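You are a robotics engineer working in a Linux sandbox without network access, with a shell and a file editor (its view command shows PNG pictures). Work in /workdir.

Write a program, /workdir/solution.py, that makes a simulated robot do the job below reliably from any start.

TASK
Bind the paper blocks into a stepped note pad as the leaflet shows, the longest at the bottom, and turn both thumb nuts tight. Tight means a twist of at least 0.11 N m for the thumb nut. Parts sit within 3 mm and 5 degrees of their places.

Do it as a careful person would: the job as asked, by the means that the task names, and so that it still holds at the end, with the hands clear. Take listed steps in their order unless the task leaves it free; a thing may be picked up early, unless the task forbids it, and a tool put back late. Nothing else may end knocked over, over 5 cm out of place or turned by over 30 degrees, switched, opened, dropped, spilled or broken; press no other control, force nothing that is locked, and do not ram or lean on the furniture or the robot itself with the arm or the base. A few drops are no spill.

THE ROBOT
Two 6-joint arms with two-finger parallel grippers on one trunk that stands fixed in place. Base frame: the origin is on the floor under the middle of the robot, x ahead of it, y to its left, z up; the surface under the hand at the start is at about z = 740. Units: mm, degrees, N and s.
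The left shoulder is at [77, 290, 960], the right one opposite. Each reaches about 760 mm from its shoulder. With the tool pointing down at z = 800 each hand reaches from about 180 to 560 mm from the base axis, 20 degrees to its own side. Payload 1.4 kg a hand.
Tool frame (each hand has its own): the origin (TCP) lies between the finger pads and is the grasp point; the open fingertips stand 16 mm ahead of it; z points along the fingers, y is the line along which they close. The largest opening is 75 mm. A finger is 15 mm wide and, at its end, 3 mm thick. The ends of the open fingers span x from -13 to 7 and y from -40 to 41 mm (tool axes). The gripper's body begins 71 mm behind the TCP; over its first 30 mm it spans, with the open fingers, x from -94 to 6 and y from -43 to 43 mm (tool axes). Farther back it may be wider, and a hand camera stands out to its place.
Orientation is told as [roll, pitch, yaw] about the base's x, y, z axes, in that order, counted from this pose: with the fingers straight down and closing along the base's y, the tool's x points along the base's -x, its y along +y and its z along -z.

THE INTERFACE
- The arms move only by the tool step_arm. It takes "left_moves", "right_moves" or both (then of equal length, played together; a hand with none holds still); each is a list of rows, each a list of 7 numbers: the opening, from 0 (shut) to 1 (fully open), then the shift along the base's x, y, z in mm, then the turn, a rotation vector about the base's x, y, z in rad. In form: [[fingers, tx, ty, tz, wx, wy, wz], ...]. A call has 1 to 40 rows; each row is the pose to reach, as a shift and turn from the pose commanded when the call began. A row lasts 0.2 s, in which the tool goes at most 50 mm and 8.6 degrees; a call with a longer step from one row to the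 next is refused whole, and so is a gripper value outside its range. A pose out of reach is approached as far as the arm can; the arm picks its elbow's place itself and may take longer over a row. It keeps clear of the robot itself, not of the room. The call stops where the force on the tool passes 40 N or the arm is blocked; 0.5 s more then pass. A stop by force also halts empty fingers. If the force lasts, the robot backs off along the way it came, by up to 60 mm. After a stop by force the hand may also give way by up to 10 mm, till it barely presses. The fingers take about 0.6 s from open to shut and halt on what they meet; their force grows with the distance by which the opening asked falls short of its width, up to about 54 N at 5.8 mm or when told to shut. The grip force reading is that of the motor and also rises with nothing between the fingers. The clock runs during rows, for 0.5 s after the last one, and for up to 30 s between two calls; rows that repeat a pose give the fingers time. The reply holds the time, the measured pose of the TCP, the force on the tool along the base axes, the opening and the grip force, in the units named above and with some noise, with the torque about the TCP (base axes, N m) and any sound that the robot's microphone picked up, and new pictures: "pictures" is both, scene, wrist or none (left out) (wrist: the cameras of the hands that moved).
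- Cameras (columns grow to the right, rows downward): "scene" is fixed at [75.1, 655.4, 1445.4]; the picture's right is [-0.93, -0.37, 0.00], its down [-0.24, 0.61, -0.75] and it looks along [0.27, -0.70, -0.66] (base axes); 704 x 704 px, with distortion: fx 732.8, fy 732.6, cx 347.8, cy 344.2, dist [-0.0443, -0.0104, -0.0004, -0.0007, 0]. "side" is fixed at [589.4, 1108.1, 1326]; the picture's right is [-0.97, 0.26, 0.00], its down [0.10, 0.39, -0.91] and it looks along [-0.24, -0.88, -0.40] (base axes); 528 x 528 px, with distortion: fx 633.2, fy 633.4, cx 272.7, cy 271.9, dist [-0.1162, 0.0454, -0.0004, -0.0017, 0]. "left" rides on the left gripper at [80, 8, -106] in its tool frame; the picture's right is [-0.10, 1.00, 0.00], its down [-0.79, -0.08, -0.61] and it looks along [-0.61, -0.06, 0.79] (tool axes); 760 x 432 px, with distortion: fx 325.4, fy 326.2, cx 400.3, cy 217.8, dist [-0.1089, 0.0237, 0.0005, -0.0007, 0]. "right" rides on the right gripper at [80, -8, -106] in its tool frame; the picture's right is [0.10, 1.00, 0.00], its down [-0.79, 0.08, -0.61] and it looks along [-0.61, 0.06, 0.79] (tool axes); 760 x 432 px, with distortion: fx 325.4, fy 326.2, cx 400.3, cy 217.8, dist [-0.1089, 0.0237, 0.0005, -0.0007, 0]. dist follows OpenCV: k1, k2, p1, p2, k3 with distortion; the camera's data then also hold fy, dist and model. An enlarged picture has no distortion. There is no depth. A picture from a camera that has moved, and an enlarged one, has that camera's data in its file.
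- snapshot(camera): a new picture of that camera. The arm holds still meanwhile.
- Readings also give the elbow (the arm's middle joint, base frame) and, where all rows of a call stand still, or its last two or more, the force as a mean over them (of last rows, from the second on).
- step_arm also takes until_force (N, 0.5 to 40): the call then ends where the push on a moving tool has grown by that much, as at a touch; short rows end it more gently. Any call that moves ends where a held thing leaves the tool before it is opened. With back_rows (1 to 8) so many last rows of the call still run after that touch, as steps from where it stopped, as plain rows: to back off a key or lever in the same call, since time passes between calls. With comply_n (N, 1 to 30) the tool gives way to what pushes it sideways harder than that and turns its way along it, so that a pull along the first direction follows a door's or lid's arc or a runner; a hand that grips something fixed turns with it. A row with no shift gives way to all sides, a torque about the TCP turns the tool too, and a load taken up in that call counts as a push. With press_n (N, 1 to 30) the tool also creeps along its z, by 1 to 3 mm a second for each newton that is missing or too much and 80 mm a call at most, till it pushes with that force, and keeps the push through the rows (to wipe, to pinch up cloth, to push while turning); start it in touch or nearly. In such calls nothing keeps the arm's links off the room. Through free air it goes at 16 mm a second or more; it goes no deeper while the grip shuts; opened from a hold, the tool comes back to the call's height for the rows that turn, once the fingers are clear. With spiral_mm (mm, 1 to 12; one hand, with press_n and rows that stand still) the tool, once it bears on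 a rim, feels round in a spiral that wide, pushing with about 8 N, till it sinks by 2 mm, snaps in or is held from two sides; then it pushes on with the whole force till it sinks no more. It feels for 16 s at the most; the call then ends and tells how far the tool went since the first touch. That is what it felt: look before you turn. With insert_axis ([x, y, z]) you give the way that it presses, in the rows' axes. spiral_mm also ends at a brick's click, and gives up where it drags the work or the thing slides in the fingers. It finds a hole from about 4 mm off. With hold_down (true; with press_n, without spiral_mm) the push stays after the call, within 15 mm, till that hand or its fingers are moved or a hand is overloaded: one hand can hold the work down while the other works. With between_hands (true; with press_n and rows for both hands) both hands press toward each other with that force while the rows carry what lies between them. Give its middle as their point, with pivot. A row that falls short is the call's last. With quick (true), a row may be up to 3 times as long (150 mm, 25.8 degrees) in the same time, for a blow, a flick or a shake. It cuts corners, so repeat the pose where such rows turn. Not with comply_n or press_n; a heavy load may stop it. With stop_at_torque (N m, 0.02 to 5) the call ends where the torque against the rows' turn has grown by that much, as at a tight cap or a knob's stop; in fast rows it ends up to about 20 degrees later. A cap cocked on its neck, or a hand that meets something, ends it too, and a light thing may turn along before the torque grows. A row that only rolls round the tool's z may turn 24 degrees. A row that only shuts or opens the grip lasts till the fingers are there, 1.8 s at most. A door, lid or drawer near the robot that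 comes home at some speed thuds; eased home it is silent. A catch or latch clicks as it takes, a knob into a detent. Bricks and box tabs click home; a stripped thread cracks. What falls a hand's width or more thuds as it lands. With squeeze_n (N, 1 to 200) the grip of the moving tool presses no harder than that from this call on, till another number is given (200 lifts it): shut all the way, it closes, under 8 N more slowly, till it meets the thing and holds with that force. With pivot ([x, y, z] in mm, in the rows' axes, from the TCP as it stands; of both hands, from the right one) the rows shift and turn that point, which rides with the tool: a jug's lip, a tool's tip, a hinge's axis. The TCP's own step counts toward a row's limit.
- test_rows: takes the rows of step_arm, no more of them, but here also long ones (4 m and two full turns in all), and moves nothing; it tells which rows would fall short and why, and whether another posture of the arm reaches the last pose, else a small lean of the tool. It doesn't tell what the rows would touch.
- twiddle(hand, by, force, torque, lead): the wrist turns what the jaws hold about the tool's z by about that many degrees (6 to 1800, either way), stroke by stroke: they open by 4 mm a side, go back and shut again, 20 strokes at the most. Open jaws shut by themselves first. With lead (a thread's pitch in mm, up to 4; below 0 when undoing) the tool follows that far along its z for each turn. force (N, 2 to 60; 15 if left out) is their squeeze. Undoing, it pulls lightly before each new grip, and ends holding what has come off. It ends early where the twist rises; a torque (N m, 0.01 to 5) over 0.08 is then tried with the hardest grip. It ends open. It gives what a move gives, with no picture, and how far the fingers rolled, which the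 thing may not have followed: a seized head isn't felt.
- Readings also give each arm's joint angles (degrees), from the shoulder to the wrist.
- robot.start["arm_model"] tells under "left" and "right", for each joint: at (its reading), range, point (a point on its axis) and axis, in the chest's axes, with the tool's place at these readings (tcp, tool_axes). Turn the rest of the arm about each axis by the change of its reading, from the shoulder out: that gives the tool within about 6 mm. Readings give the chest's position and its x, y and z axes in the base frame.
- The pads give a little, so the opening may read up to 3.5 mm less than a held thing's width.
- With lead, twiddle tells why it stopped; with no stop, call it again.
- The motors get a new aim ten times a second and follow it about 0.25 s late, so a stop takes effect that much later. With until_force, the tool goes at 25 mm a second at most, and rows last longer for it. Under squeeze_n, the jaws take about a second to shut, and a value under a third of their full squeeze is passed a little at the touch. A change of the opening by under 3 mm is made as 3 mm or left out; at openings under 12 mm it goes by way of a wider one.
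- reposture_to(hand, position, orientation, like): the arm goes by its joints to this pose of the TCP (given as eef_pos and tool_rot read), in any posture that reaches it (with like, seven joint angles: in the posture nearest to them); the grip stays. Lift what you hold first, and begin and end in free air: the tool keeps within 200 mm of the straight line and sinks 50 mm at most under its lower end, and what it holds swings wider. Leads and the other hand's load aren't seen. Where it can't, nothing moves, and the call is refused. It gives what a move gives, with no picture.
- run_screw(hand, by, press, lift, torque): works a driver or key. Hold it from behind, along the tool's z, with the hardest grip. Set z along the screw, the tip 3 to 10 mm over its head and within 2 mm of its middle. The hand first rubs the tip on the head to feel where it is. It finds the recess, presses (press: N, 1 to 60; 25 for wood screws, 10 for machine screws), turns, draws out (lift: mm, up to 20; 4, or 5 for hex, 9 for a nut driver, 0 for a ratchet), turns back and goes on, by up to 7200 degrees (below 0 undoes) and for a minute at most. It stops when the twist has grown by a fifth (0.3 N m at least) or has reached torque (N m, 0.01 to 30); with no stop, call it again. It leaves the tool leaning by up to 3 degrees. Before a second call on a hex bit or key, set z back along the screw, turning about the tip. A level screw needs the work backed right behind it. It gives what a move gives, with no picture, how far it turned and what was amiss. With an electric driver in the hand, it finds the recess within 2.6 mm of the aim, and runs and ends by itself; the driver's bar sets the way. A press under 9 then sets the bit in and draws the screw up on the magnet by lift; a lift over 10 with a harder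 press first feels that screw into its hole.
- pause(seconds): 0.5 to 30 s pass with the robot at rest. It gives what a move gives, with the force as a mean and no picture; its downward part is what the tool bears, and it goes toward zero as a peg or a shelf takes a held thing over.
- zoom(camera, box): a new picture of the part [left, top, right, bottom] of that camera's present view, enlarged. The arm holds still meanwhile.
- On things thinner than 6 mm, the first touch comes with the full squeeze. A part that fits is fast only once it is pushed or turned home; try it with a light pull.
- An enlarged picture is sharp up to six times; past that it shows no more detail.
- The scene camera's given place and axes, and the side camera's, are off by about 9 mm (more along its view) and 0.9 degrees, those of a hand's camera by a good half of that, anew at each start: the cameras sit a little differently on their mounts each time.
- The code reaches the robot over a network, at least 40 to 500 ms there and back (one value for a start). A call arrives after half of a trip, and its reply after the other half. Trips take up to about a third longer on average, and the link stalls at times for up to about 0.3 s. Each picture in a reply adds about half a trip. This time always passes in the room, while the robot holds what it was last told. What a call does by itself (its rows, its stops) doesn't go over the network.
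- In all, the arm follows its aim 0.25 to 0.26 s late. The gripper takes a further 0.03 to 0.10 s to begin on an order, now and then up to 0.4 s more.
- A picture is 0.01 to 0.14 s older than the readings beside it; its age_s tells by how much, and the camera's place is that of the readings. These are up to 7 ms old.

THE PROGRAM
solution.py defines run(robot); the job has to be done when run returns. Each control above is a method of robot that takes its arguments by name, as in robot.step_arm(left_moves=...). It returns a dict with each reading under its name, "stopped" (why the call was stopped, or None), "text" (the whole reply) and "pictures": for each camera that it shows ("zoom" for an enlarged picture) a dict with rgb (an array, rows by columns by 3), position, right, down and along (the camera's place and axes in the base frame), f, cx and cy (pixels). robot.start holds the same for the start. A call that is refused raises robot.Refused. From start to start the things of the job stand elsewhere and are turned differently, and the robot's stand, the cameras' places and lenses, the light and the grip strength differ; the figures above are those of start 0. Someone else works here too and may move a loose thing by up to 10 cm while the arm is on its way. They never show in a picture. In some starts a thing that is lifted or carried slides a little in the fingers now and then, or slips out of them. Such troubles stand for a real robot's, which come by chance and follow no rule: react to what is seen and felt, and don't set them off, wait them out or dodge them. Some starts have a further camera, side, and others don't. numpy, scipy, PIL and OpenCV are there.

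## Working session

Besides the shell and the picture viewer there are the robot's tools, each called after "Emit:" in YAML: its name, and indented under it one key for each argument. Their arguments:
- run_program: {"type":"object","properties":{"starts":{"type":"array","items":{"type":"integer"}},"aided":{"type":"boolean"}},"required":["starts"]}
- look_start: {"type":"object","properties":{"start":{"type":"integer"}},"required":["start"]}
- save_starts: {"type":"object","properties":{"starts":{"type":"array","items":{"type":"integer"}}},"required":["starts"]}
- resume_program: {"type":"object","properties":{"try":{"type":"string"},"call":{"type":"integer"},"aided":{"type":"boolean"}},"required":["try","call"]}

Start 0 reads:
time: 0.0
left_eef_pos: [302.4, 140.5, 1013.7]
left_tool_rot: [-0.3, 0.3, 0.0]
left_wrist_force: [-0.3, 0.3, 0.9]
left_torque: [0.03, -0.02, 0.01]
left_opening: 75.0
left_finger_force: 0.0
left_joint angles: [28.9, 12.8, 0.0, 82.6, 84.6, 89.6, 28.9]
left_elbow: [129.1, 262.0, 1216.8]
right_eef_pos: [318.0, -99.4, 954.4]
right_tool_rot: [0.5, 0.1, 0.1]
right_wrist_force: [0.5, 0.9, -0.6]
right_torque: [0.01, -0.01, 0.03]
right_opening: 75.0
right_finger_force: 0.1
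right_joint angles: [33.4, 19.9, 0.0, 86.9, 73.0, 89.5, 33.3]
right_elbow: [152.0, -240.0, 1207.9]
chest position: [-0.1, 0.0, 959.8]
chest axes: [[1.0, 0.0, 0.0], [0.0, 1.0, 0.0], [0.0, 0.0, 1.0]]
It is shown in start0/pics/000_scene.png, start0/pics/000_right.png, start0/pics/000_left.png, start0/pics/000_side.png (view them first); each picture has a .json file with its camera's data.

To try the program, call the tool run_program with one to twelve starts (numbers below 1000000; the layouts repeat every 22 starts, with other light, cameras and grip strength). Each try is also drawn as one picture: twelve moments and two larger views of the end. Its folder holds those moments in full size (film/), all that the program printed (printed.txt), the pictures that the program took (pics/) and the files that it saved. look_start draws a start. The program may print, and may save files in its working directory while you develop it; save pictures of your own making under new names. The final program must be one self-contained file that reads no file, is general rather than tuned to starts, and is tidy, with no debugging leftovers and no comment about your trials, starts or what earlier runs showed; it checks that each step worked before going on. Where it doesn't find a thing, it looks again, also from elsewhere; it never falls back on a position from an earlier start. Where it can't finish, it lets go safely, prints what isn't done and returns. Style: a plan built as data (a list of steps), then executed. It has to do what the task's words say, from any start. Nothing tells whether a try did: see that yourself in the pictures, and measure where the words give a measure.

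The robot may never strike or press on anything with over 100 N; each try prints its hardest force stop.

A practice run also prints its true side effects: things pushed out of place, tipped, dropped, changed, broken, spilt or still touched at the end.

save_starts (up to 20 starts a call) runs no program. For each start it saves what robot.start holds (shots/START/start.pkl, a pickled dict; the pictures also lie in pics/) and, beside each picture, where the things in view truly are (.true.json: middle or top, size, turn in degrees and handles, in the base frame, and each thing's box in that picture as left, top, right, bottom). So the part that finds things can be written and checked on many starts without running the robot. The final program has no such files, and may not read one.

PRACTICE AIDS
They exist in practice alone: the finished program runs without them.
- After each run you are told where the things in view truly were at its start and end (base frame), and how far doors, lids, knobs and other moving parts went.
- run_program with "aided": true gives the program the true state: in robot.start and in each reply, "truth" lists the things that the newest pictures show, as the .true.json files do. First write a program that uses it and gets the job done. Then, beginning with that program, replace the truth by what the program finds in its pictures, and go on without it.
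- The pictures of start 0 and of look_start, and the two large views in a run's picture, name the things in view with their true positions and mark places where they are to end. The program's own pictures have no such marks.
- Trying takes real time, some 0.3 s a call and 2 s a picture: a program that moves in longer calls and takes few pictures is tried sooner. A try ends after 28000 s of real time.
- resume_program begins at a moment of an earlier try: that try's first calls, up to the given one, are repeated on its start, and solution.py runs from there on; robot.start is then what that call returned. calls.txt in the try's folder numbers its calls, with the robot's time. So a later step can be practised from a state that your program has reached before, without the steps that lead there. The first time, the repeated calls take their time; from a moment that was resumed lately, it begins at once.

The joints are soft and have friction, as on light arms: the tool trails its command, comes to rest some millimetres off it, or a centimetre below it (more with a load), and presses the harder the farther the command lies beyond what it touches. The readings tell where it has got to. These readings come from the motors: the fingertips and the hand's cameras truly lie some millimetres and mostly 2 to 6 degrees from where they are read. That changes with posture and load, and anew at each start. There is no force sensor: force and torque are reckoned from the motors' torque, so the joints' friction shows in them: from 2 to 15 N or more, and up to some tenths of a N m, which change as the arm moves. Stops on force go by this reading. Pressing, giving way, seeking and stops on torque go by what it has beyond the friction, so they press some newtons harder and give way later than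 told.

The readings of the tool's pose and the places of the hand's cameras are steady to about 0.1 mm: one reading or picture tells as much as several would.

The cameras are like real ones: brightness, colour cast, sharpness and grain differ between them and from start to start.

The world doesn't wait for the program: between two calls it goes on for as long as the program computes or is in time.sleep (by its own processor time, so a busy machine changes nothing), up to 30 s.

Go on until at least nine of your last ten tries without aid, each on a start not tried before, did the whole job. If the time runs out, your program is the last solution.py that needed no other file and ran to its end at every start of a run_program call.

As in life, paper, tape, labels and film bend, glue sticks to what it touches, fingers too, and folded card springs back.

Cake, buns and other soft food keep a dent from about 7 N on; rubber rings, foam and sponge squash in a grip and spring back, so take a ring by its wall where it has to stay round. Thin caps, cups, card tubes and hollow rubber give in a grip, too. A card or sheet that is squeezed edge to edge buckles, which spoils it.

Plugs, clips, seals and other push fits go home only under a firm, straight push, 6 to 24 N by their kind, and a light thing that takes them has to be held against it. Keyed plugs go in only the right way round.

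```bash
cd /workdir; ls -laR . | head -50; cat start0/pics/*.json
```

```text
.:
total 16
drwxr-xr-x  4 agent agent 4096 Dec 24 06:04 .
drwxr-xr-x 22 root  root  4096 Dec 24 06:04 ..
drwxr-xr-x  2 agent agent 4096 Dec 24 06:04 pics
drwxr-xr-x  3 agent agent 4096 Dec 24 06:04 start0

./pics:
total 8
drwxr-xr-x 2 agent agent 4096 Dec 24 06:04 .
drwxr-xr-x 4 agent agent 4096 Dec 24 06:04 ..

./start0:
total 12
drwxr-xr-x 3 agent agent 4096 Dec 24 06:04 .
drwxr-xr-x 4 agent agent 4096 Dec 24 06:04 ..
drwxr-xr-x 2 agent agent 4096 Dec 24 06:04 pics

./start0/pics:
total 2160
drwxr-xr-x 2 agent agent   4096 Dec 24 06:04 .
drwxr-xr-x 3 agent agent   4096 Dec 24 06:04 ..
-rw-r--r-- 1 agent agent    277 Jan  1  1970 000_left.json
-rw-r--r-- 1 agent agent 510703 Jan  1  1970 000_left.png
-rw-r--r-- 1 agent agent    274 Jan  1  1970 000_right.json
-rw-r--r-- 1 agent agent 446046 Jan  1  1970 000_right.png
-rw-r--r-- 1 agent agent    273 Jan  1  1970 000_scene.json
-rw-r--r-- 1 agent agent 777818 Jan  1  1970 000_scene.png
-rw-r--r-- 1 agent agent    277 Jan  1  1970 000_side.json
-rw-r--r-- 1 agent agent 449838 Jan  1  1970 000_side.png
{"position": [222.9, 149.1, 1119.7], "right": [0.0963, 0.9954, -0.0065], "down": [0.7896, -0.0723, 0.6094], "along": [0.6061, -0.0638, -0.7929], "f": 325.4, "cx": 400.3, "cy": 217.8, "fy": 326.2, "dist": [-0.1089, 0.0237, 0.0005, -0.0007, 0], "model": "radial", "age_s": 0.091}{"position": [239.2, -108.4, 1061.6], "right": [-0.0999, 0.995, 0.0077], "down": [0.7874, 0.0744, 0.612], "along": [0.6083, 0.0672, -0.7908], "f": 325.4, "cx": 400.3, "cy": 217.8, "fy": 326.2, "dist": [-0.1089, 0.0237, 0.0005, -0.0007, 0], "model": "radial", "age_s": 0.096}{"position": [75.1, 655.4, 1445.4], "right": [-0.931, -0.3651, 0.0], "down": [-0.2407, 0.6138, -0.7519],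 "along": [0.2745, -0.7, -0.6593], "f": 732.8, "cx": 347.8, "cy": 344.2, "fy": 732.6, "dist": [-0.0443, -0.0104, -0.0004, -0.0007, 0], "model": "radial", "age_s": 0.086}{"position": [589.4, 1108.1, 1326.0], "right": [-0.9663, 0.2574, 0.0], "down": [0.1042, 0.3912, -0.9144], "along": [-0.2354, -0.8836, -0.4048], "f": 633.2, "cx": 272.7, "cy": 271.9, "fy": 633.4, "dist": [-0.1162, 0.0454, -0.0004, -0.0017, 0], "model": "radial", "age_s": 0.094}
```

View /workdir/start0/pics/000_scene.png

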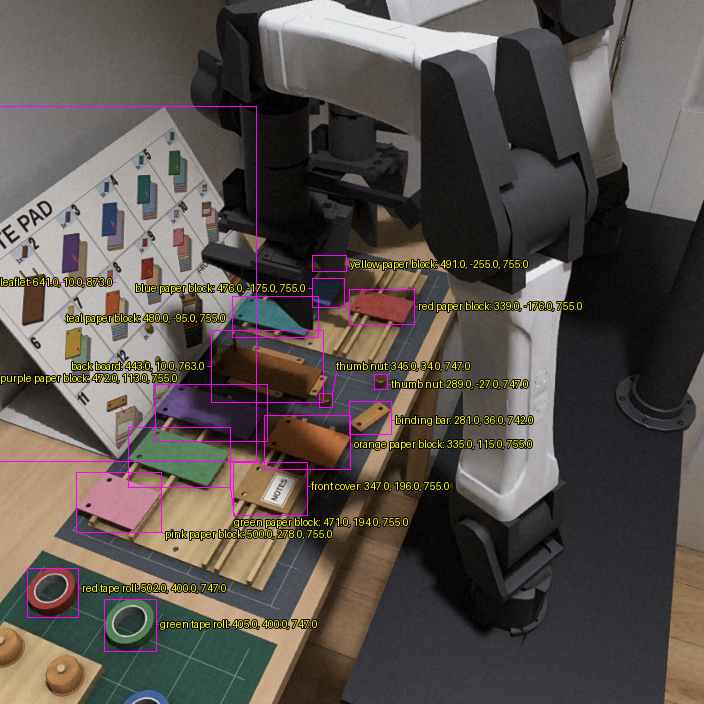

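View /workdir/start0/pics/000_right.png

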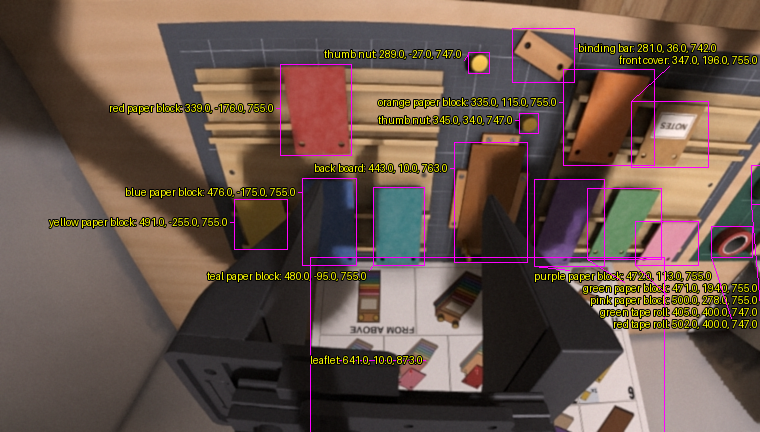

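View /workdir/start0/pics/000_left.png

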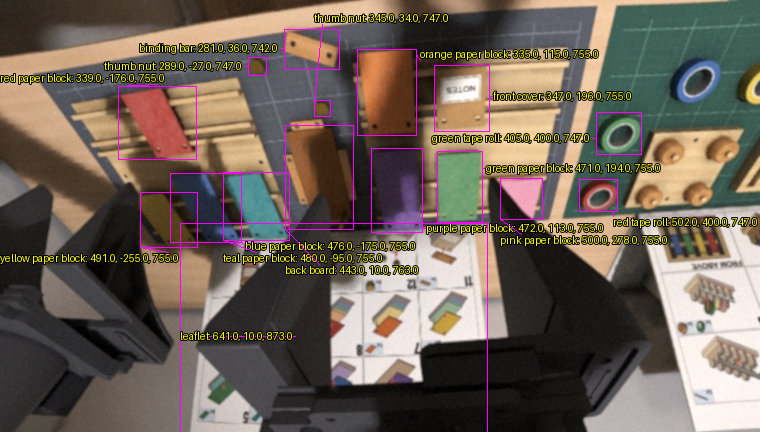

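View /workdir/start0/pics/000_side.png

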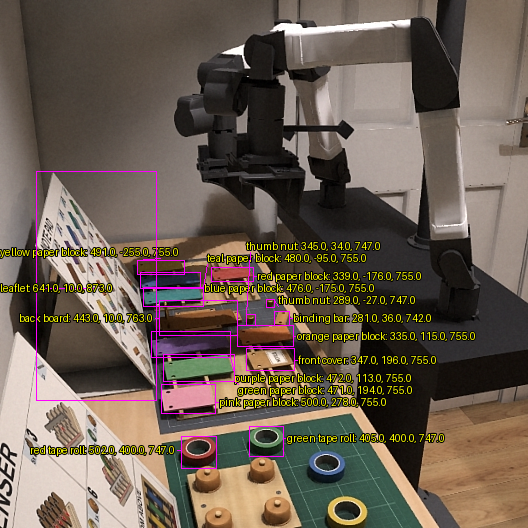

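Emit:
save_starts:
  starts: [0,1,2,3,4,5,6,7,8,9,10,11,12,13,14,15,16,17,18,19]

```text
shots/0: start.pkl, pics/000_scene.true.json, pics/000_right.true.json, pics/000_left.true.json, pics/000_side.true.json
shots/1: start.pkl, pics/000_scene.true.json, pics/000_right.true.json, pics/000_left.true.json, pics/000_side.true.json
shots/2: start.pkl, pics/000_scene.true.json, pics/000_right.true.json, pics/000_left.true.json, pics/000_side.true.json
shots/3: start.pkl, pics/000_scene.true.json, pics/000_right.true.json, pics/000_left.true.json, pics/000_side.true.json
shots/4: start.pkl, pics/000_scene.true.json, pics/000_right.true.json, pics/000_left.true.json, pics/000_side.true.json
shots/5: start.pkl, pics/000_scene.true.json, pics/000_right.true.json, pics/000_left.true.json, pics/000_side.true.json
shots/6: start.pkl, pics/000_scene.true.json, pics/000_right.true.json, pics/000_left.true.json, pics/000_side.true.json
shots/7: start.pkl, pics/000_scene.true.json, pics/000_right.true.json, pics/000_left.true.json, pics/000_side.true.json
shots/8: start.pkl, pics/000_scene.true.json, pics/000_right.true.json, pics/000_left.true.json, pics/000_side.true.json
shots/9: start.pkl, pics/000_scene.true.json, pics/000_right.true.json, pics/000_left.true.json, pics/000_side.true.json
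shots/10: start.pkl, pics/000_scene.true.json, pics/000_right.true.json, pics/000_left.true.json, pics/000_side.true.json
shots/11: start.pkl, pics/000_scene.true.json, pics/000_right.true.json, pics/000_left.true.json, pics/000_side.true.json
shots/12: start.pkl, pics/000_scene.true.json, pics/000_right.true.json, pics/000_left.true.json, pics/000_side.true.json
shots/13: start.pkl, pics/000_scene.true.json, pics/000_right.true.json, pics/000_left.true.json, pics/000_side.true.json
shots/14: start.pkl, pics/000_scene.true.json, pics/000_right.true.json, pics/000_left.true.json, pics/000_side.true.json
shots/15: start.pkl, pics/000_scene.true.json, pics/000_right.true.json, pics/000_left.true.json, pics/000_side.true.json
shots/16: start.pkl, pics/000_scene.true.json, pics/000_right.true.json, pics/000_left.true.json, pics/000_side.true.json
shots/17: start.pkl, pics/000_scene.true.json, pics/000_right.true.json, pics/000_left.true.json, pics/000_side.true.json
shots/18: start.pkl, pics/000_scene.true.json, pics/000_right.true.json, pics/000_left.true.json, pics/000_side.true.json
shots/19: start.pkl, pics/000_scene.true.json, pics/000_right.true.json, pics/000_left.true.json, pics/000_side.true.json
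```

```bash
cd /workdir; ls -R shots | head -40; nproc; free -g; python3 -c "import cv2, scipy, numpy, sys; print(cv2.__version__, scipy.__version__, numpy.__version__, sys.version)"; pip list 2>/dev/null
```

```text
shots:
0
1
10
11
12
13
14
15
16
17
18
19
2
3
4
5
6
7
8
9

shots/0:
pics
start.pkl

shots/0/pics:
000_left.json
000_left.png
000_left.true.json
000_right.json
000_right.png
000_right.true.json
000_scene.json
000_scene.png
000_scene.true.json
000_side.json
000_side.png
000_side.true.json

2
               total        used        free      shared  buff/cache   available
Mem:               3           0           3           0           0           3
Swap:              0           0           0
4.12.0 1.16.1 2.3.5 3.13.15 (main, Aug  5 2026, 12:25:43) [GCC 15.3.0]
```

```bash
cd /workdir; cat shots/0/pics/000_right.true.json; echo; python3 -c "
import pickle,pprint
s=pickle.load(open('shots/0/start.pkl','rb'))
for k,v in s.items():
    if k=='pictures':
        for c,p in v.items(): print(c,{a:(b.shape if hasattr(b,'shape') else b) for a,b in p.items()})
    else: print(k, repr(v))
"; which gcc g++ cc clang; python3 -c "import numba" ; python3 -c "import matplotlib"; python3 -c "import mujoco"; python3 -c "import sklearn"; python3 -c "import torch"
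```

```text
{"time_s": 0.0, "things": [{"name": "purple paper block", "centre": [472.0, 113.0, 755.0], "size": [56.0, 134.0, 3.0], "yaw": -89.0, "tilt": 0, "foot_top_z": [754.0, 757.0], "box": [534, 179, 604, 266]}, {"name": "blue paper block", "centre": [476.0, -175.0, 755.0], "size": [56.0, 126.0, 3.0], "yaw": -91.0, "tilt": 0, "foot_top_z": [754.0, 757.0], "box": [302, 178, 356, 265]}, {"name": "teal paper block", "centre": [480.0, -95.0, 755.0], "size": [56.0, 118.0, 3.0], "yaw": -89.0, "tilt": 0, "foot_top_z": [754.0, 757.0], "box": [373, 187, 424, 265]}, {"name": "green paper block", "centre": [471.0, 194.0, 755.0], "size": [56.0, 110.0, 3.0], "yaw": -90.0, "tilt": 0, "foot_top_z": [754.0, 757.0], "box": [587, 188, 661, 259]}, {"name": "yellow paper block", "centre": [491.0, -255.0, 755.0], "size": [56.0, 102.0, 3.0], "yaw": -88.0, "tilt": 0, "foot_top_z": [754.0, 757.0], "box": [234, 199, 287, 249]}, {"name": "orange paper block", "centre": [335.0, 115.0, 755.0], "size": [56.0, 94.0, 3.0], "yaw": -91.0, "tilt": 0, "foot_top_z": [754.0, 757.0], "box": [563, 69, 654, 165]}, {"name": "red paper block", "centre": [339.0, -176.0, 755.0], "size": [56.0, 86.0, 3.0], "yaw": -89.0, "tilt": 0, "foot_top_z": [754.0, 757.0], "box": [280, 64, 351, 155]}, {"name": "pink paper block", "centre": [500.0, 278.0, 755.0], "size": [56.0, 78.0, 3.0], "yaw": -91.0, "tilt": 0, "foot_top_z": [754.0, 757.0], "box": [635, 221, 698, 265]}, {"name": "front cover", "centre": [347.0, 196.0, 755.0], "size": [56.0, 70.0, 2.0], "yaw": -89.0, "tilt": 0, "foot_top_z": [754.0, 756.0], "box": [631, 101, 708, 167]}, {"name": "binding bar", "centre": [281.0, 36.0, 742.0], "size": [56.0, 22.0, 5.0], "yaw": -114.0, "tilt": 0, "foot_top_z": [740.0, 745.0], "box": [512, 28, 574, 82]}, {"name": "thumb nut",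 "centre": [345.0, 34.0, 747.0], "size": [16.0, 16.0, 15.0], "yaw": -123.0, "tilt": 0, "foot_top_z": [740.0, 755.0], "box": [519, 113, 538, 133]}, {"name": "thumb nut", "centre": [289.0, -27.0, 747.0], "size": [16.0, 16.0, 15.0], "yaw": -112.0, "tilt": 0, "foot_top_z": [740.0, 755.0], "box": [468, 52, 489, 73]}, {"name": "back board", "centre": [443.0, 10.0, 763.0], "size": [60.0, 144.0, 46.0], "yaw": -90.0, "tilt": 0, "foot_top_z": [740.0, 786.0], "box": [454, 142, 527, 262]}, {"name": "leaflet", "centre": [641.0, 10.0, 873.0], "size": [420.0, 193.0, 265.0], "yaw": -90.0, "tilt": 0, "foot_top_z": [740.0, 1005.0], "box": [310, 257, 664, 464]}, {"name": "green tape roll", "centre": [405.0, 400.0, 747.0], "size": [48.0, 48.0, 15.0], "yaw": -90.0, "tilt": 0, "foot_top_z": [740.0, 755.0], "box": [751, 165, 802, 204]}, {"name": "red tape roll", "centre": [502.0, 400.0, 747.0], "size": [48.0, 48.0, 15.0], "yaw": -90.0, "tilt": 0, "foot_top_z": [740.0, 755.0], "box": [711, 226, 752, 257]}]}
stopped None
text 'time: 0.0\nleft_eef_pos: [302.4, 140.5, 1013.7]\nleft_tool_rot: [-0.3, 0.3, 0.0]\nleft_wrist_force: [-0.3, 0.3, 0.9]\nleft_torque: [0.03, -0.02, 0.01]\nleft_opening: 75.0\nleft_finger_force: 0.0\nleft_joint angles: [28.9, 12.8, 0.0, 82.6, 84.6, 89.6, 28.9]\nleft_elbow: [129.1, 262.0, 1216.8]\nright_eef_pos: [318.0, -99.4, 954.4]\nright_tool_rot: [0.5, 0.1, 0.1]\nright_wrist_force: [0.5, 0.9, -0.6]\nright_torque: [0.01, -0.01, 0.03]\nright_opening: 75.0\nright_finger_force: 0.1\nright_joint angles: [33.4, 19.9, 0.0, 86.9, 73.0, 89.5, 33.3]\nright_elbow: [152.0, -240.0, 1207.9]\nchest position: [-0.1, 0.0, 959.8]\nchest axes: [[1.0, 0.0, 0.0], [0.0, 1.0, 0.0], [0.0, 0.0, 1.0]]'
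time 0.0
left_eef_pos [302.4, 140.5, 1013.7]
left_tool_rot [-0.3, 0.3, 0.0]
left_wrist_force [-0.3, 0.3, 0.9]
left_torque [0.03, -0.02, 0.01]
left_opening 75.0
left_finger_force 0.0
left_joint angles [28.9, 12.8, 0.0, 82.6, 84.6, 89.6, 28.9]
left_elbow [129.1, 262.0, 1216.8]
right_eef_pos [318.0, -99.4, 954.4]
right_tool_rot [0.5, 0.1, 0.1]
right_wrist_force [0.5, 0.9, -0.6]
right_torque [0.01, -0.01, 0.03]
right_opening 75.0
right_finger_force 0.1
right_joint angles [33.4, 19.9, 0.0, 86.9, 73.0, 89.5, 33.3]
right_elbow [152.0, -240.0, 1207.9]
chest position [-0.1, 0.0, 959.8]
chest axes [[1.0, 0.0, 0.0], [0.0, 1.0, 0.0], [0.0, 0.0, 1.0]]
scene {'position': (3,), 'right': (3,), 'down': (3,), 'along': (3,), 'f': 732.8, 'cx': 347.8, 'cy': 344.2, 'fy': 732.6, 'dist': (5,), 'model': 'radial', 'age_s': 0.086, 'rgb': (704, 704, 3)}
right {'position': (3,), 'right': (3,), 'down': (3,), 'along': (3,), 'f': 325.4, 'cx': 400.3, 'cy': 217.8, 'fy': 326.2, 'dist': (5,), 'model': 'radial', 'age_s': 0.096, 'rgb': (432, 760, 3)}
left {'position': (3,), 'right': (3,), 'down': (3,), 'along': (3,), 'f': 325.4, 'cx': 400.3, 'cy': 217.8, 'fy': 326.2, 'dist': (5,), 'model': 'radial', 'age_s': 0.091, 'rgb': (432, 760, 3)}
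side {'position': (3,), 'right': (3,), 'down': (3,), 'along': (3,), 'f': 633.2, 'cx': 272.7, 'cy': 271.9, 'fy': 633.4, 'dist': (5,), 'model': 'radial', 'age_s': 0.094, 'rgb': (528, 528, 3)}
arm_model {'left': {'at': [28.91, 12.85, 0.0, 82.64, 84.61, 89.64, 28.93], 'range': [[-148.0, 173.0], [-88.0, 118.0], [0.0, 0.0], [2.0, 175.0], [-88.0, 88.0], [2.0, 178.0], [-118.0, 118.0]], 'point': [[60.0, 300.0, -40.9], [77.5, 290.3, 0.0], [77.5, 290.3, 0.0], [128.9, 261.9, 257.4], [347.4, 141.3, 293.7], [381.9, 122.3, 219.6], [347.1, 141.2, 184.4]], 'axis': [[0.0, 0.0, -1.0], [0.4834, 0.8754, 0.0], [0.0, 0.0, 0.0], [0.4834, 0.8754, 0.0], [0.4834, 0.8754, 0.0], [0.8754, -0.4834, -0.0018], [0.0046, 0.0046, 1.0]], 'slides': [False, False, False, False, False, False, False], 'tcp': [302.5, 140.6, 53.6], 'tool_axes': [[-1.0, -0.0005, 0.0046], [-0.0005, 1.0, -0.0046], [-0.0046, -0.0046, -1.0]]}, 'right': {'at': [33.39, 19.9, 0.0, 86.92, 72.96, 89.53, 33.29], 'range': [[-148.0, 173.0], [-88.0, 118.0], [0.0, 0.0], [2.0, 175.0], [-88.0, 88.0], [2.0, 178.0], [-118.0, 118.0]], 'point': [[60.0, -300.0, -40.9], [76.7, -289.0, 0.0], [76.7, -289.0, 0.0], [151.7, -239.5, 248.2], [362.0, -100.9, 234.8], [395.2, -79.0, 160.9], [362.2, -100.4, 125.5]], 'axis': [[0.0, 0.0, 1.0], [-0.5504, 0.8349, 0.0], [0.0, 0.0, 0.0], [-0.5504, 0.8349, 0.0], [-0.5504, 0.8349, 0.0], [-0.8349, -0.5504, -0.0039], [-0.0012, 0.0089, -1.0]], 'slides': [False, False, False, False, False, False, False], 'tcp': [318.1, -99.4, -5.5], 'tool_axes': [[-1.0, -0.0019, 0.0012], [-0.0019, 1.0, 0.0089], [-0.0012, 0.0089, -1.0]]}}which: no gcc in (/usr/local/sbin:/usr/local/bin:/usr/sbin:/usr/bin:/sbin:/bin)
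which: no g++ in (/usr/local/sbin:/usr/local/bin:/usr/sbin:/usr/bin:/sbin:/bin)
which: no cc in (/usr/local/sbin:/usr/local/bin:/usr/sbin:/usr/bin:/sbin:/bin)
which: no clang in (/usr/local/sbin:/usr/local/bin:/usr/sbin:/usr/bin:/sbin:/bin)
Traceback (most recent call last):
  File "<string>", line 1, in <module>
    import numba
ModuleNotFoundError: No module named 'numba'
Traceback (most recent call last):
  File "<string>", line 1, in <module>
    import matplotlib
ModuleNotFoundError: No module named 'matplotlib'
Traceback (most recent call last):
  File "<string>", line 1, in <module>
    import sklearn
ModuleNotFoundError: No module named 'sklearn'
Traceback (most recent call last):
  File "<string>", line 1, in <module>
    import torch
ModuleNotFoundError: No module named 'torch'
```

Emit:
look_start:
  start: 1

```text
time: 0.0
left_eef_pos: [333.9, 210.5, 954.4]
left_tool_rot: [0.4, 0.1, 0.0]
left_wrist_force: [0.5, 0.0, 0.0]
left_torque: [-0.01, 0.01, 0.02]
left_opening: 75.0
left_finger_force: 0.1
left_joint angles: [15.9, 13.2, 0.0, 95.6, 71.4, 90.3, 15.9]
left_elbow: [137.2, 277.9, 1217.0]
right_eef_pos: [308.0, -130.6, 954.8]
right_tool_rot: [0.5, -0.2, -0.1]
right_wrist_force: [-0.3, -0.1, 0.0]
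right_torque: [-0.01, -0.04, -0.01]
right_opening: 75.0
right_finger_force: 0.2
right_joint angles: [30.0, 14.1, 0.0, 94.4, 71.1, 89.7, 30.0]
right_elbow: [133.0, -258.0, 1215.8]
chest position: [-0.0, -0.0, 959.8]
chest axes: [[1.0, 0.0, 0.0], [0.0, 1.0, 0.0], [0.0, 0.0, 1.0]]
pictures: runs/002_start1/pics/000_scene.png, runs/002_start1/pics/000_right.png, runs/002_start1/pics/000_left.png, runs/002_start1/pics/000_side.png
```

```bash
cd /workdir; cat > tab.py <<'E'
import json,glob,pickle,sys
for s in range(22):
    th={}
    try: st=pickle.load(open(f'shots/{s}/start.pkl','rb'))
    except: continue
    for f in glob.glob(f'shots/{s}/pics/*.true.json'):
        for t in json.load(open(f))['things']:
            th[(t['name'],tuple(t['centre']))]=t
    print('== start',s,list(st['pictures']),st['left_eef_pos'],st['right_eef_pos'],st['chest position'])
    print('   '+'; '.join(f"{t['name'].replace(' paper block','')} {t['centre'][0]:.0f},{t['centre'][1]:.0f},{t['centre'][2]:.0f} L{t['size'][1]:.0f} y{t['yaw']:.0f}" for t in sorted(th.values(),key=lambda t:-t['size'][1])))
E
python3 tab.py
```

```text
== start 0 ['scene', 'right', 'left', 'side'] [302.4, 140.5, 1013.7] [318.0, -99.4, 954.4] [-0.1, 0.0, 959.8]
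   leaflet 641,10,873 L193 y-90; back board 443,10,763 L144 y-90; purple 472,113,755 L134 y-89; blue 476,-175,755 L126 y-91; teal 480,-95,755 L118 y-89; green 471,194,755 L110 y-90; yellow 491,-255,755 L102 y-88; orange 335,115,755 L94 y-91; red 339,-176,755 L86 y-89; pink 500,278,755 L78 y-91; front cover 347,196,755 L70 y-89; green tape roll 405,400,747 L48 y-90; red tape roll 502,400,747 L48 y-90; binding bar 281,36,742 L22 y-114; thumb nut 345,34,747 L16 y-123; thumb nut 289,-27,747 L16 y-112
== start 1 ['scene', 'right', 'left', 'side'] [333.9, 210.5, 954.4] [308.0, -130.6, 954.8] [-0.0, -0.0, 959.8]
   back board 493,10,763 L144 y-90; purple 522,113,755 L134 y-89; blue 526,-175,755 L126 y-91; teal 530,-95,755 L118 y-89; green 534,196,755 L110 y-91; yellow 538,-259,755 L102 y-89; orange 385,115,755 L94 y-91; red 389,-176,755 L86 y-89; pink 551,287,755 L78 y-91; front cover 397,196,755 L70 y-89; green tape roll 455,400,747 L48 y-90; blue tape roll 390,475,747 L48 y-90; red tape roll 552,400,747 L48 y-90; binding bar 361,-16,742 L22 y-143; thumb nut 315,48,747 L16 y-88; thumb nut 301,-56,747 L16 y-61
== start 2 ['scene', 'right', 'left', 'side'] [318.7, 95.3, 954.7] [307.0, -126.9, 954.2] [0.1, 0.0, 960.1]
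   back board 493,-40,763 L144 y-90; purple 522,63,755 L134 y-89; blue 526,-225,755 L126 y-91; teal 530,-145,755 L118 y-89; green 534,146,755 L110 y-91; yellow 538,-309,755 L102 y-89; orange 385,65,755 L94 y-91; red 389,-226,755 L86 y-89; pink 552,235,755 L78 y-92; front cover 397,146,755 L70 y-89; green tape roll 455,350,747 L48 y-90; blue tape roll 390,425,747 L48 y-90; red tape roll 552,350,747 L48 y-90; binding bar 340,-136,750 L22 y-25; thumb nut 381,-38,747 L16 y-160; thumb nut 337,-37,747 L16 y76
== start 3 ['scene', 'right', 'left', 'side'] [274.1, -11.8, 977.2] [258.6, -379.5, 980.7] [0.1, 0.0, 959.9]
   leaflet 602,-446,873 L193 y-135; back board 462,-306,763 L144 y-135; purple 555,-253,755 L134 y-134; blue 354,-460,755 L126 y-136; teal 414,-406,755 L118 y-134; green 623,-203,755 L110 y-136; yellow 314,-537,755 L102 y-134; orange 460,-156,755 L94 y-136; red 257,-364,755 L86 y-134; pink 689,-156,755 L78 y-135; front cover 525,-107,755 L70 y-134; binding bar 357,-278,742 L22 y134; thumb nut 389,-191,747 L16 y49; thumb nut 294,-224,747 L16 y-163
== start 4 ['scene', 'right', 'left', 'side'] [278.6, 183.7, 1027.3] [324.2, -79.1, 954.2] [-0.0, 0.2, 960.0]
   back board 543,60,763 L144 y-90; purple 572,163,755 L134 y-89; blue 573,-128,755 L126 y-96; teal 580,-45,755 L118 y-89; green 584,246,755 L110 y-91; yellow 588,-209,755 L102 y-89; orange 435,165,755 L94 y-91; red 440,-139,755 L86 y-92; pink 600,328,755 L78 y-91; front cover 447,301,755 L70 y-87; green tape roll 505,450,747 L48 y-90; binding bar 424,107,750 L22 y107; thumb nut 391,23,747 L16 y-63; thumb nut 362,70,747 L16 y60
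== start 5 ['scene', 'right', 'left', 'side'] [342.5, 200.0, 954.3] [268.9, -52.6, 954.4] [-0.1, -0.1, 960.1]
   back board 543,60,763 L144 y-90; purple 572,163,755 L134 y-89; blue 571,-124,755 L126 y-93; teal 580,-45,755 L118 y-89; green 570,250,755 L110 y-90; yellow 588,-209,755 L102 y-89; orange 434,169,755 L94 y-90; red 439,-126,755 L86 y-89; pink 600,328,755 L78 y-91; front cover 447,246,755 L70 y-89; green tape roll 505,450,747 L48 y-90; blue tape roll 440,525,747 L48 y-90; red tape roll 602,450,747 L48 y-90; binding bar 395,12,742 L22 y-147; thumb nut 395,70,747 L16 y33; thumb nut 361,114,747 L16 y-17
== start 6 ['scene', 'right', 'left', 'side'] [336.0, 210.3, 954.6] [250.1, -103.1, 1021.0] [0.0, 0.1, 960.0]
   back board 543,60,763 L144 y-90; purple 572,163,755 L134 y-89; blue 576,-125,755 L126 y-91; teal 580,-45,755 L118 y-89; green 584,246,755 L110 y-91; yellow 588,-209,755 L102 y-89; orange 435,165,755 L94 y-91; red 439,-126,755 L86 y-89; pink 600,328,755 L78 y-91; front cover 447,246,755 L70 y-89; green tape roll 505,450,747 L48 y-90; blue tape roll 440,525,747 L48 y-90; red tape roll 602,450,747 L48 y-90; binding bar 405,-193,754 L22 y-2; thumb nut 389,91,747 L16 y-117; thumb nut 377,27,747 L16 y143
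== start 7 ['scene', 'right', 'left', 'side'] [303.2, 143.2, 1014.4] [314.2, -112.6, 993.9] [0.0, 0.0, 960.2]
   leaflet 691,73,873 L193 y-90; back board 493,60,763 L144 y-90; purple 522,163,755 L134 y-89; blue 526,-125,755 L126 y-91; teal 530,-45,755 L118 y-89; green 534,246,755 L110 y-91; yellow 538,-209,755 L102 y-89; orange 385,165,755 L94 y-91; red 389,-126,755 L86 y-89; pink 550,328,755 L78 y-91; front cover 397,246,755 L70 y-89; green tape roll 455,450,747 L48 y-90; binding bar 439,-166,752 L22 y-120; thumb nut 364,37,747 L16 y-18; thumb nut 363,77,747 L16 y-178
== start 8 ['scene', 'right', 'left', 'side'] [347.6, 185.6, 954.5] [316.6, -109.8, 954.8] [0.2, 0.0, 960.0]
   leaflet 691,60,873 L193 y-90; back board 493,60,763 L144 y-90; purple 520,166,755 L134 y-87; blue 526,-125,755 L126 y-91; teal 530,-45,755 L118 y-89; green 534,246,755 L110 y-91; yellow 543,-207,755 L102 y-85; orange 385,165,755 L94 y-91; red 389,-126,755 L86 y-89; pink 550,328,755 L78 y-91; front cover 396,257,755 L70 y-88; green tape roll 455,450,747 L48 y-90; red tape roll 552,450,747 L48 y-90; binding bar 386,-196,746 L22 y-98; thumb nut 310,39,747 L16 y-78; thumb nut 372,98,747 L16 y-163
== start 9 ['scene', 'right', 'left', 'side'] [282.2, 178.1, 1026.1] [307.0, -130.9, 954.3] [-0.1, 0.1, 960.0]
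   leaflet 691,60,873 L193 y-90; back board 493,60,763 L144 y-90; purple 522,163,755 L134 y-89; blue 526,-125,755 L126 y-91; teal 530,-45,755 L118 y-89; green 534,246,755 L110 y-91; yellow 538,-209,755 L102 y-89; orange 385,165,755 L94 y-91; red 392,-135,755 L86 y-89; pink 550,328,755 L78 y-91; front cover 397,246,755 L70 y-89; green tape roll 455,450,747 L48 y-90; binding bar 500,-168,754 L22 y-1; thumb nut 385,84,747 L16 y-143; thumb nut 329,48,747 L16 y58
== start 10 ['scene', 'right', 'left', 'side'] [344.8, 502.6, 953.9] [367.4, -203.7, 953.9] [-0.2, -0.2, 960.1]
   purple 572,113,755 L134 y-89; blue 569,-179,755 L126 y-94; teal 580,-95,755 L118 y-89; green 584,196,755 L110 y-91; yellow 588,-259,755 L102 y-89; orange 435,115,755 L94 y-91; red 439,-176,755 L86 y-89; pink 600,278,755 L78 y-91; front cover 447,196,755 L70 y-89; blue tape roll 440,475,747 L48 y-90; yellow tape roll 445,565,747 L48 y-90; wooden core 529,472,761 L35 y-90; wooden core 529,548,761 L35 y-90; binding bar 501,-370,742 L22 y144; thumb nut 358,-92,747 L16 y-88; thumb nut 385,-35,747 L16 y-89
== start 11 ['scene', 'right', 'left', 'side'] [322.8, 90.4, 954.4] [327.4, -220.5, 954.4] [-0.1, 0.0, 959.9]
   leaflet 691,-40,873 L193 y-90; back board 493,-40,763 L144 y-90; purple 522,63,755 L134 y-89; blue 526,-225,755 L126 y-91; teal 530,-145,755 L118 y-89; green 534,146,755 L110 y-91; yellow 538,-309,755 L102 y-89; orange 385,65,755 L94 y-91; red 389,-226,755 L86 y-89; pink 550,228,755 L78 y-91; front cover 397,146,755 L70 y-89; green tape roll 455,350,747 L48 y-90; blue tape roll 390,425,747 L48 y-90; binding bar 535,-358,752 L22 y-127; thumb nut 469,14,747 L16 y-5; thumb nut 358,-24,747 L16 y-31
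== start 12 ['scene', 'right', 'left', 'side'] [305.4, 125.7, 955.1] [318.8, -97.1, 954.5] [-0.0, 0.1, 960.0]
   leaflet 691,10,873 L193 y-90; back board 493,10,763 L144 y-90; purple 522,113,755 L134 y-89; blue 526,-175,755 L126 y-91; teal 530,-95,755 L118 y-89; green 534,196,755 L110 y-91; yellow 538,-259,755 L102 y-89; orange 385,115,755 L94 y-91; red 390,-170,755 L86 y-90; pink 551,273,755 L78 y-91; front cover 397,196,755 L70 y-89; green tape roll 455,400,747 L48 y-90; blue tape roll 390,475,747 L48 y-90; binding bar 493,-72,759 L22 y117; thumb nut 328,-38,747 L16 y-79; thumb nut 379,-28,747 L16 y140
== start 13 ['scene', 'right', 'left', 'side'] [317.5, 112.1, 954.5] [302.1, -144.1, 975.2] [-0.0, -0.2, 960.1]
   back board 493,-40,763 L144 y-90; purple 522,63,755 L134 y-89; blue 526,-225,755 L126 y-91; teal 530,-145,755 L118 y-89; green 521,148,755 L110 y-88; yellow 537,-307,755 L102 y-94; orange 385,65,755 L94 y-91; red 389,-226,755 L86 y-89; pink 550,228,755 L78 y-91; front cover 397,146,755 L70 y-89; green tape roll 455,350,747 L48 y-90; blue tape roll 390,425,747 L48 y-90; red tape roll 552,350,747 L48 y-90; binding bar 349,-85,742 L22 y-175; thumb nut 305,-2,747 L16 y-126; thumb nut 372,-37,747 L16 y-72
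== start 14 ['scene', 'right', 'left', 'side'] [295.3, 406.9, 953.2] [299.6, -257.3, 954.4] [0.0, 0.1, 960.1]
   purple 517,9,755 L134 y-89; blue 526,-275,755 L126 y-91; teal 530,-195,755 L118 y-89; green 534,96,755 L110 y-91; yellow 538,-359,755 L102 y-89; orange 370,18,755 L94 y-92; red 389,-276,755 L86 y-89; pink 550,178,755 L78 y-91; front cover 397,96,755 L70 y-89; blue tape roll 390,375,747 L48 y-90; yellow tape roll 395,465,747 L48 y-90; wooden core 479,372,761 L35 y-90; wooden core 479,448,761 L35 y-90; binding bar 441,-354,752 L22 y-60; thumb nut 352,-75,747 L16 y-22; thumb nut 390,-95,747 L16 y37
== start 15 ['scene', 'right', 'left', 'side'] [262.6, 71.9, 997.8] [308.0, -130.1, 996.3] [0.0, 0.0, 960.0]
   leaflet 641,-40,873 L193 y-90; back board 443,-40,763 L144 y-90; purple 472,63,755 L134 y-89; blue 476,-225,755 L126 y-91; teal 480,-145,755 L118 y-89; green 473,148,755 L110 y-94; yellow 488,-309,755 L102 y-89; orange 335,65,755 L94 y-91; red 339,-226,755 L86 y-89; pink 500,232,755 L78 y-94; front cover 346,164,755 L70 y-89; green tape roll 405,350,747 L48 y-90; blue tape roll 340,425,747 L48 y-90; binding bar 261,-34,742 L22 y-109; thumb nut 317,-27,747 L16 y-73; thumb nut 281,-101,747 L16 y20
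== start 16 ['scene', 'right', 'left', 'side'] [360.4, 164.5, 954.9] [295.6, -156.0, 980.9] [-0.1, 0.1, 960.0]
   back board 493,10,763 L144 y-90; purple 522,113,755 L134 y-89; blue 526,-175,755 L126 y-91; teal 530,-95,755 L118 y-89; green 522,189,755 L110 y-92; yellow 538,-259,755 L102 y-89; orange 385,115,755 L94 y-91; red 390,-192,755 L86 y-89; pink 551,286,755 L78 y-91; front cover 397,196,755 L70 y-89; green tape roll 455,400,747 L48 y-90; red tape roll 552,400,747 L48 y-90; blue tape roll 390,475,747 L48 y-90; binding bar 512,-276,759 L22 y111; thumb nut 357,-26,747 L16 y-134; thumb nut 330,52,747 L16 y44
== start 17 ['scene', 'right', 'left', 'side'] [358.2, 479.6, 953.0] [325.8, -215.6, 955.1] [-0.1, -0.1, 960.0]
   purple 522,13,755 L134 y-89; blue 522,-283,755 L126 y-87; teal 530,-195,755 L118 y-89; green 534,96,755 L110 y-91; yellow 538,-359,755 L102 y-89; orange 385,15,755 L94 y-91; red 389,-276,755 L86 y-89; pink 550,178,755 L78 y-91; front cover 397,96,755 L70 y-89; yellow tape roll 395,465,747 L48 y-90; blue tape roll 390,375,747 L48 y-90; wooden core 479,448,761 L35 y-90; wooden core 479,372,761 L35 y-90; binding bar 369,-105,742 L22 y129; thumb nut 350,-116,747 L16 y41; thumb nut 311,-14,747 L16 y44
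== start 18 ['scene', 'right', 'left', 'side'] [339.5, 200.5, 954.5] [321.8, -93.7, 954.3] [-0.2, 0.0, 960.0]
   back board 443,10,763 L144 y-90; purple 470,114,755 L134 y-90; blue 476,-175,755 L126 y-91; teal 480,-95,755 L118 y-89; green 484,196,755 L110 y-91; yellow 488,-259,755 L102 y-89; orange 335,115,755 L94 y-91; red 339,-156,755 L86 y-87; pink 500,278,755 L78 y-91; front cover 346,203,755 L70 y-89; green tape roll 405,400,747 L48 y-90; red tape roll 502,400,747 L48 y-90; blue tape roll 340,475,747 L48 y-90; binding bar 291,183,745 L22 y103; thumb nut 280,9,747 L16 y52; thumb nut 267,-53,747 L16 y164
== start 19 ['scene', 'right', 'left', 'side'] [311.6, 125.3, 982.1] [316.6, -103.6, 954.5] [-0.1, -0.3, 960.0]
   back board 543,60,763 L144 y-90; purple 572,163,755 L134 y-89; blue 576,-125,755 L126 y-91; teal 580,-45,755 L118 y-89; green 584,246,755 L110 y-91; yellow 589,-209,755 L102 y-91; orange 435,165,755 L94 y-91; red 439,-126,755 L86 y-90; pink 600,328,755 L78 y-91; front cover 447,246,755 L70 y-89; green tape roll 505,450,747 L48 y-90; binding bar 506,-163,746 L22 y-55; thumb nut 385,15,747 L16 y-73; thumb nut 392,92,747 L16 y-14
```

Emit:
save_starts:
  starts: [20,21]

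```text
shots/20: start.pkl, pics/000_scene.true.json, pics/000_right.true.json, pics/000_left.true.json, pics/000_side.true.json
shots/21: start.pkl, pics/000_scene.true.json, pics/000_right.true.json, pics/000_left.true.json, pics/000_side.true.json
```

```bash
cd /workdir; python3 tab.py | tail -4; python3 - <<'E'
import pickle, cv2, numpy as np
for cam in ['scene','right','left']:
  ims=[]
  for s in range(22):
    st=pickle.load(open(f'shots/{s}/start.pkl','rb'))
    im=st['pictures'][cam]['rgb'][:,:,::-1].copy()
    cv2.putText(im,str(s),(10,30),0,1,(0,255,255),2)
    ims.append(im)
  while len(ims)%6: ims.append(np.zeros_like(ims[0]))
  for k in range(4):
    sub=ims[6*k:6*k+6]
    if cam=='scene': M=np.vstack([np.hstack(sub[:3]),np.hstack(sub[3:])])
    else: M=np.vstack([np.hstack(sub[:2]),np.hstack(sub[2:4]),np.hstack(sub[4:])])
    cv2.imwrite(f'pics/m_{cam}_{k}.png',M)
E
```

```text
== start 20 ['scene', 'right', 'left', 'side'] [315.2, 109.0, 954.9] [306.0, -135.3, 954.6] [0.0, -0.2, 959.9]
   leaflet 691,10,873 L193 y-90; back board 493,10,763 L144 y-90; purple 522,113,755 L134 y-89; blue 522,-176,755 L126 y-91; teal 530,-95,755 L118 y-89; green 522,192,755 L110 y-95; yellow 538,-259,755 L102 y-89; orange 385,115,755 L94 y-91; red 389,-176,755 L86 y-89; pink 550,278,755 L78 y-91; front cover 397,196,755 L70 y-89; green tape roll 455,400,747 L48 y-90; blue tape roll 390,475,747 L48 y-90; binding bar 330,-224,742 L22 y90; thumb nut 349,22,747 L16 y53; thumb nut 328,-36,747 L16 y61
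== start 21 ['scene', 'right', 'left', 'side'] [309.4, 129.8, 1005.2] [319.0, -96.8, 954.6] [0.0, -0.0, 959.9]
   leaflet 691,10,873 L193 y-90; back board 493,10,763 L144 y-90; purple 522,113,755 L134 y-89; blue 526,-175,755 L126 y-91; teal 530,-95,755 L118 y-89; green 534,196,755 L110 y-91; yellow 538,-259,755 L102 y-89; orange 385,115,755 L94 y-91; red 389,-176,755 L86 y-89; pink 549,276,755 L78 y-90; front cover 397,196,755 L70 y-89; green tape roll 455,400,747 L48 y-90; blue tape roll 390,475,747 L48 y-90; binding bar 349,-53,751 L22 y-59; thumb nut 389,34,747 L16 y54; thumb nut 345,39,747 L16 y-155
```

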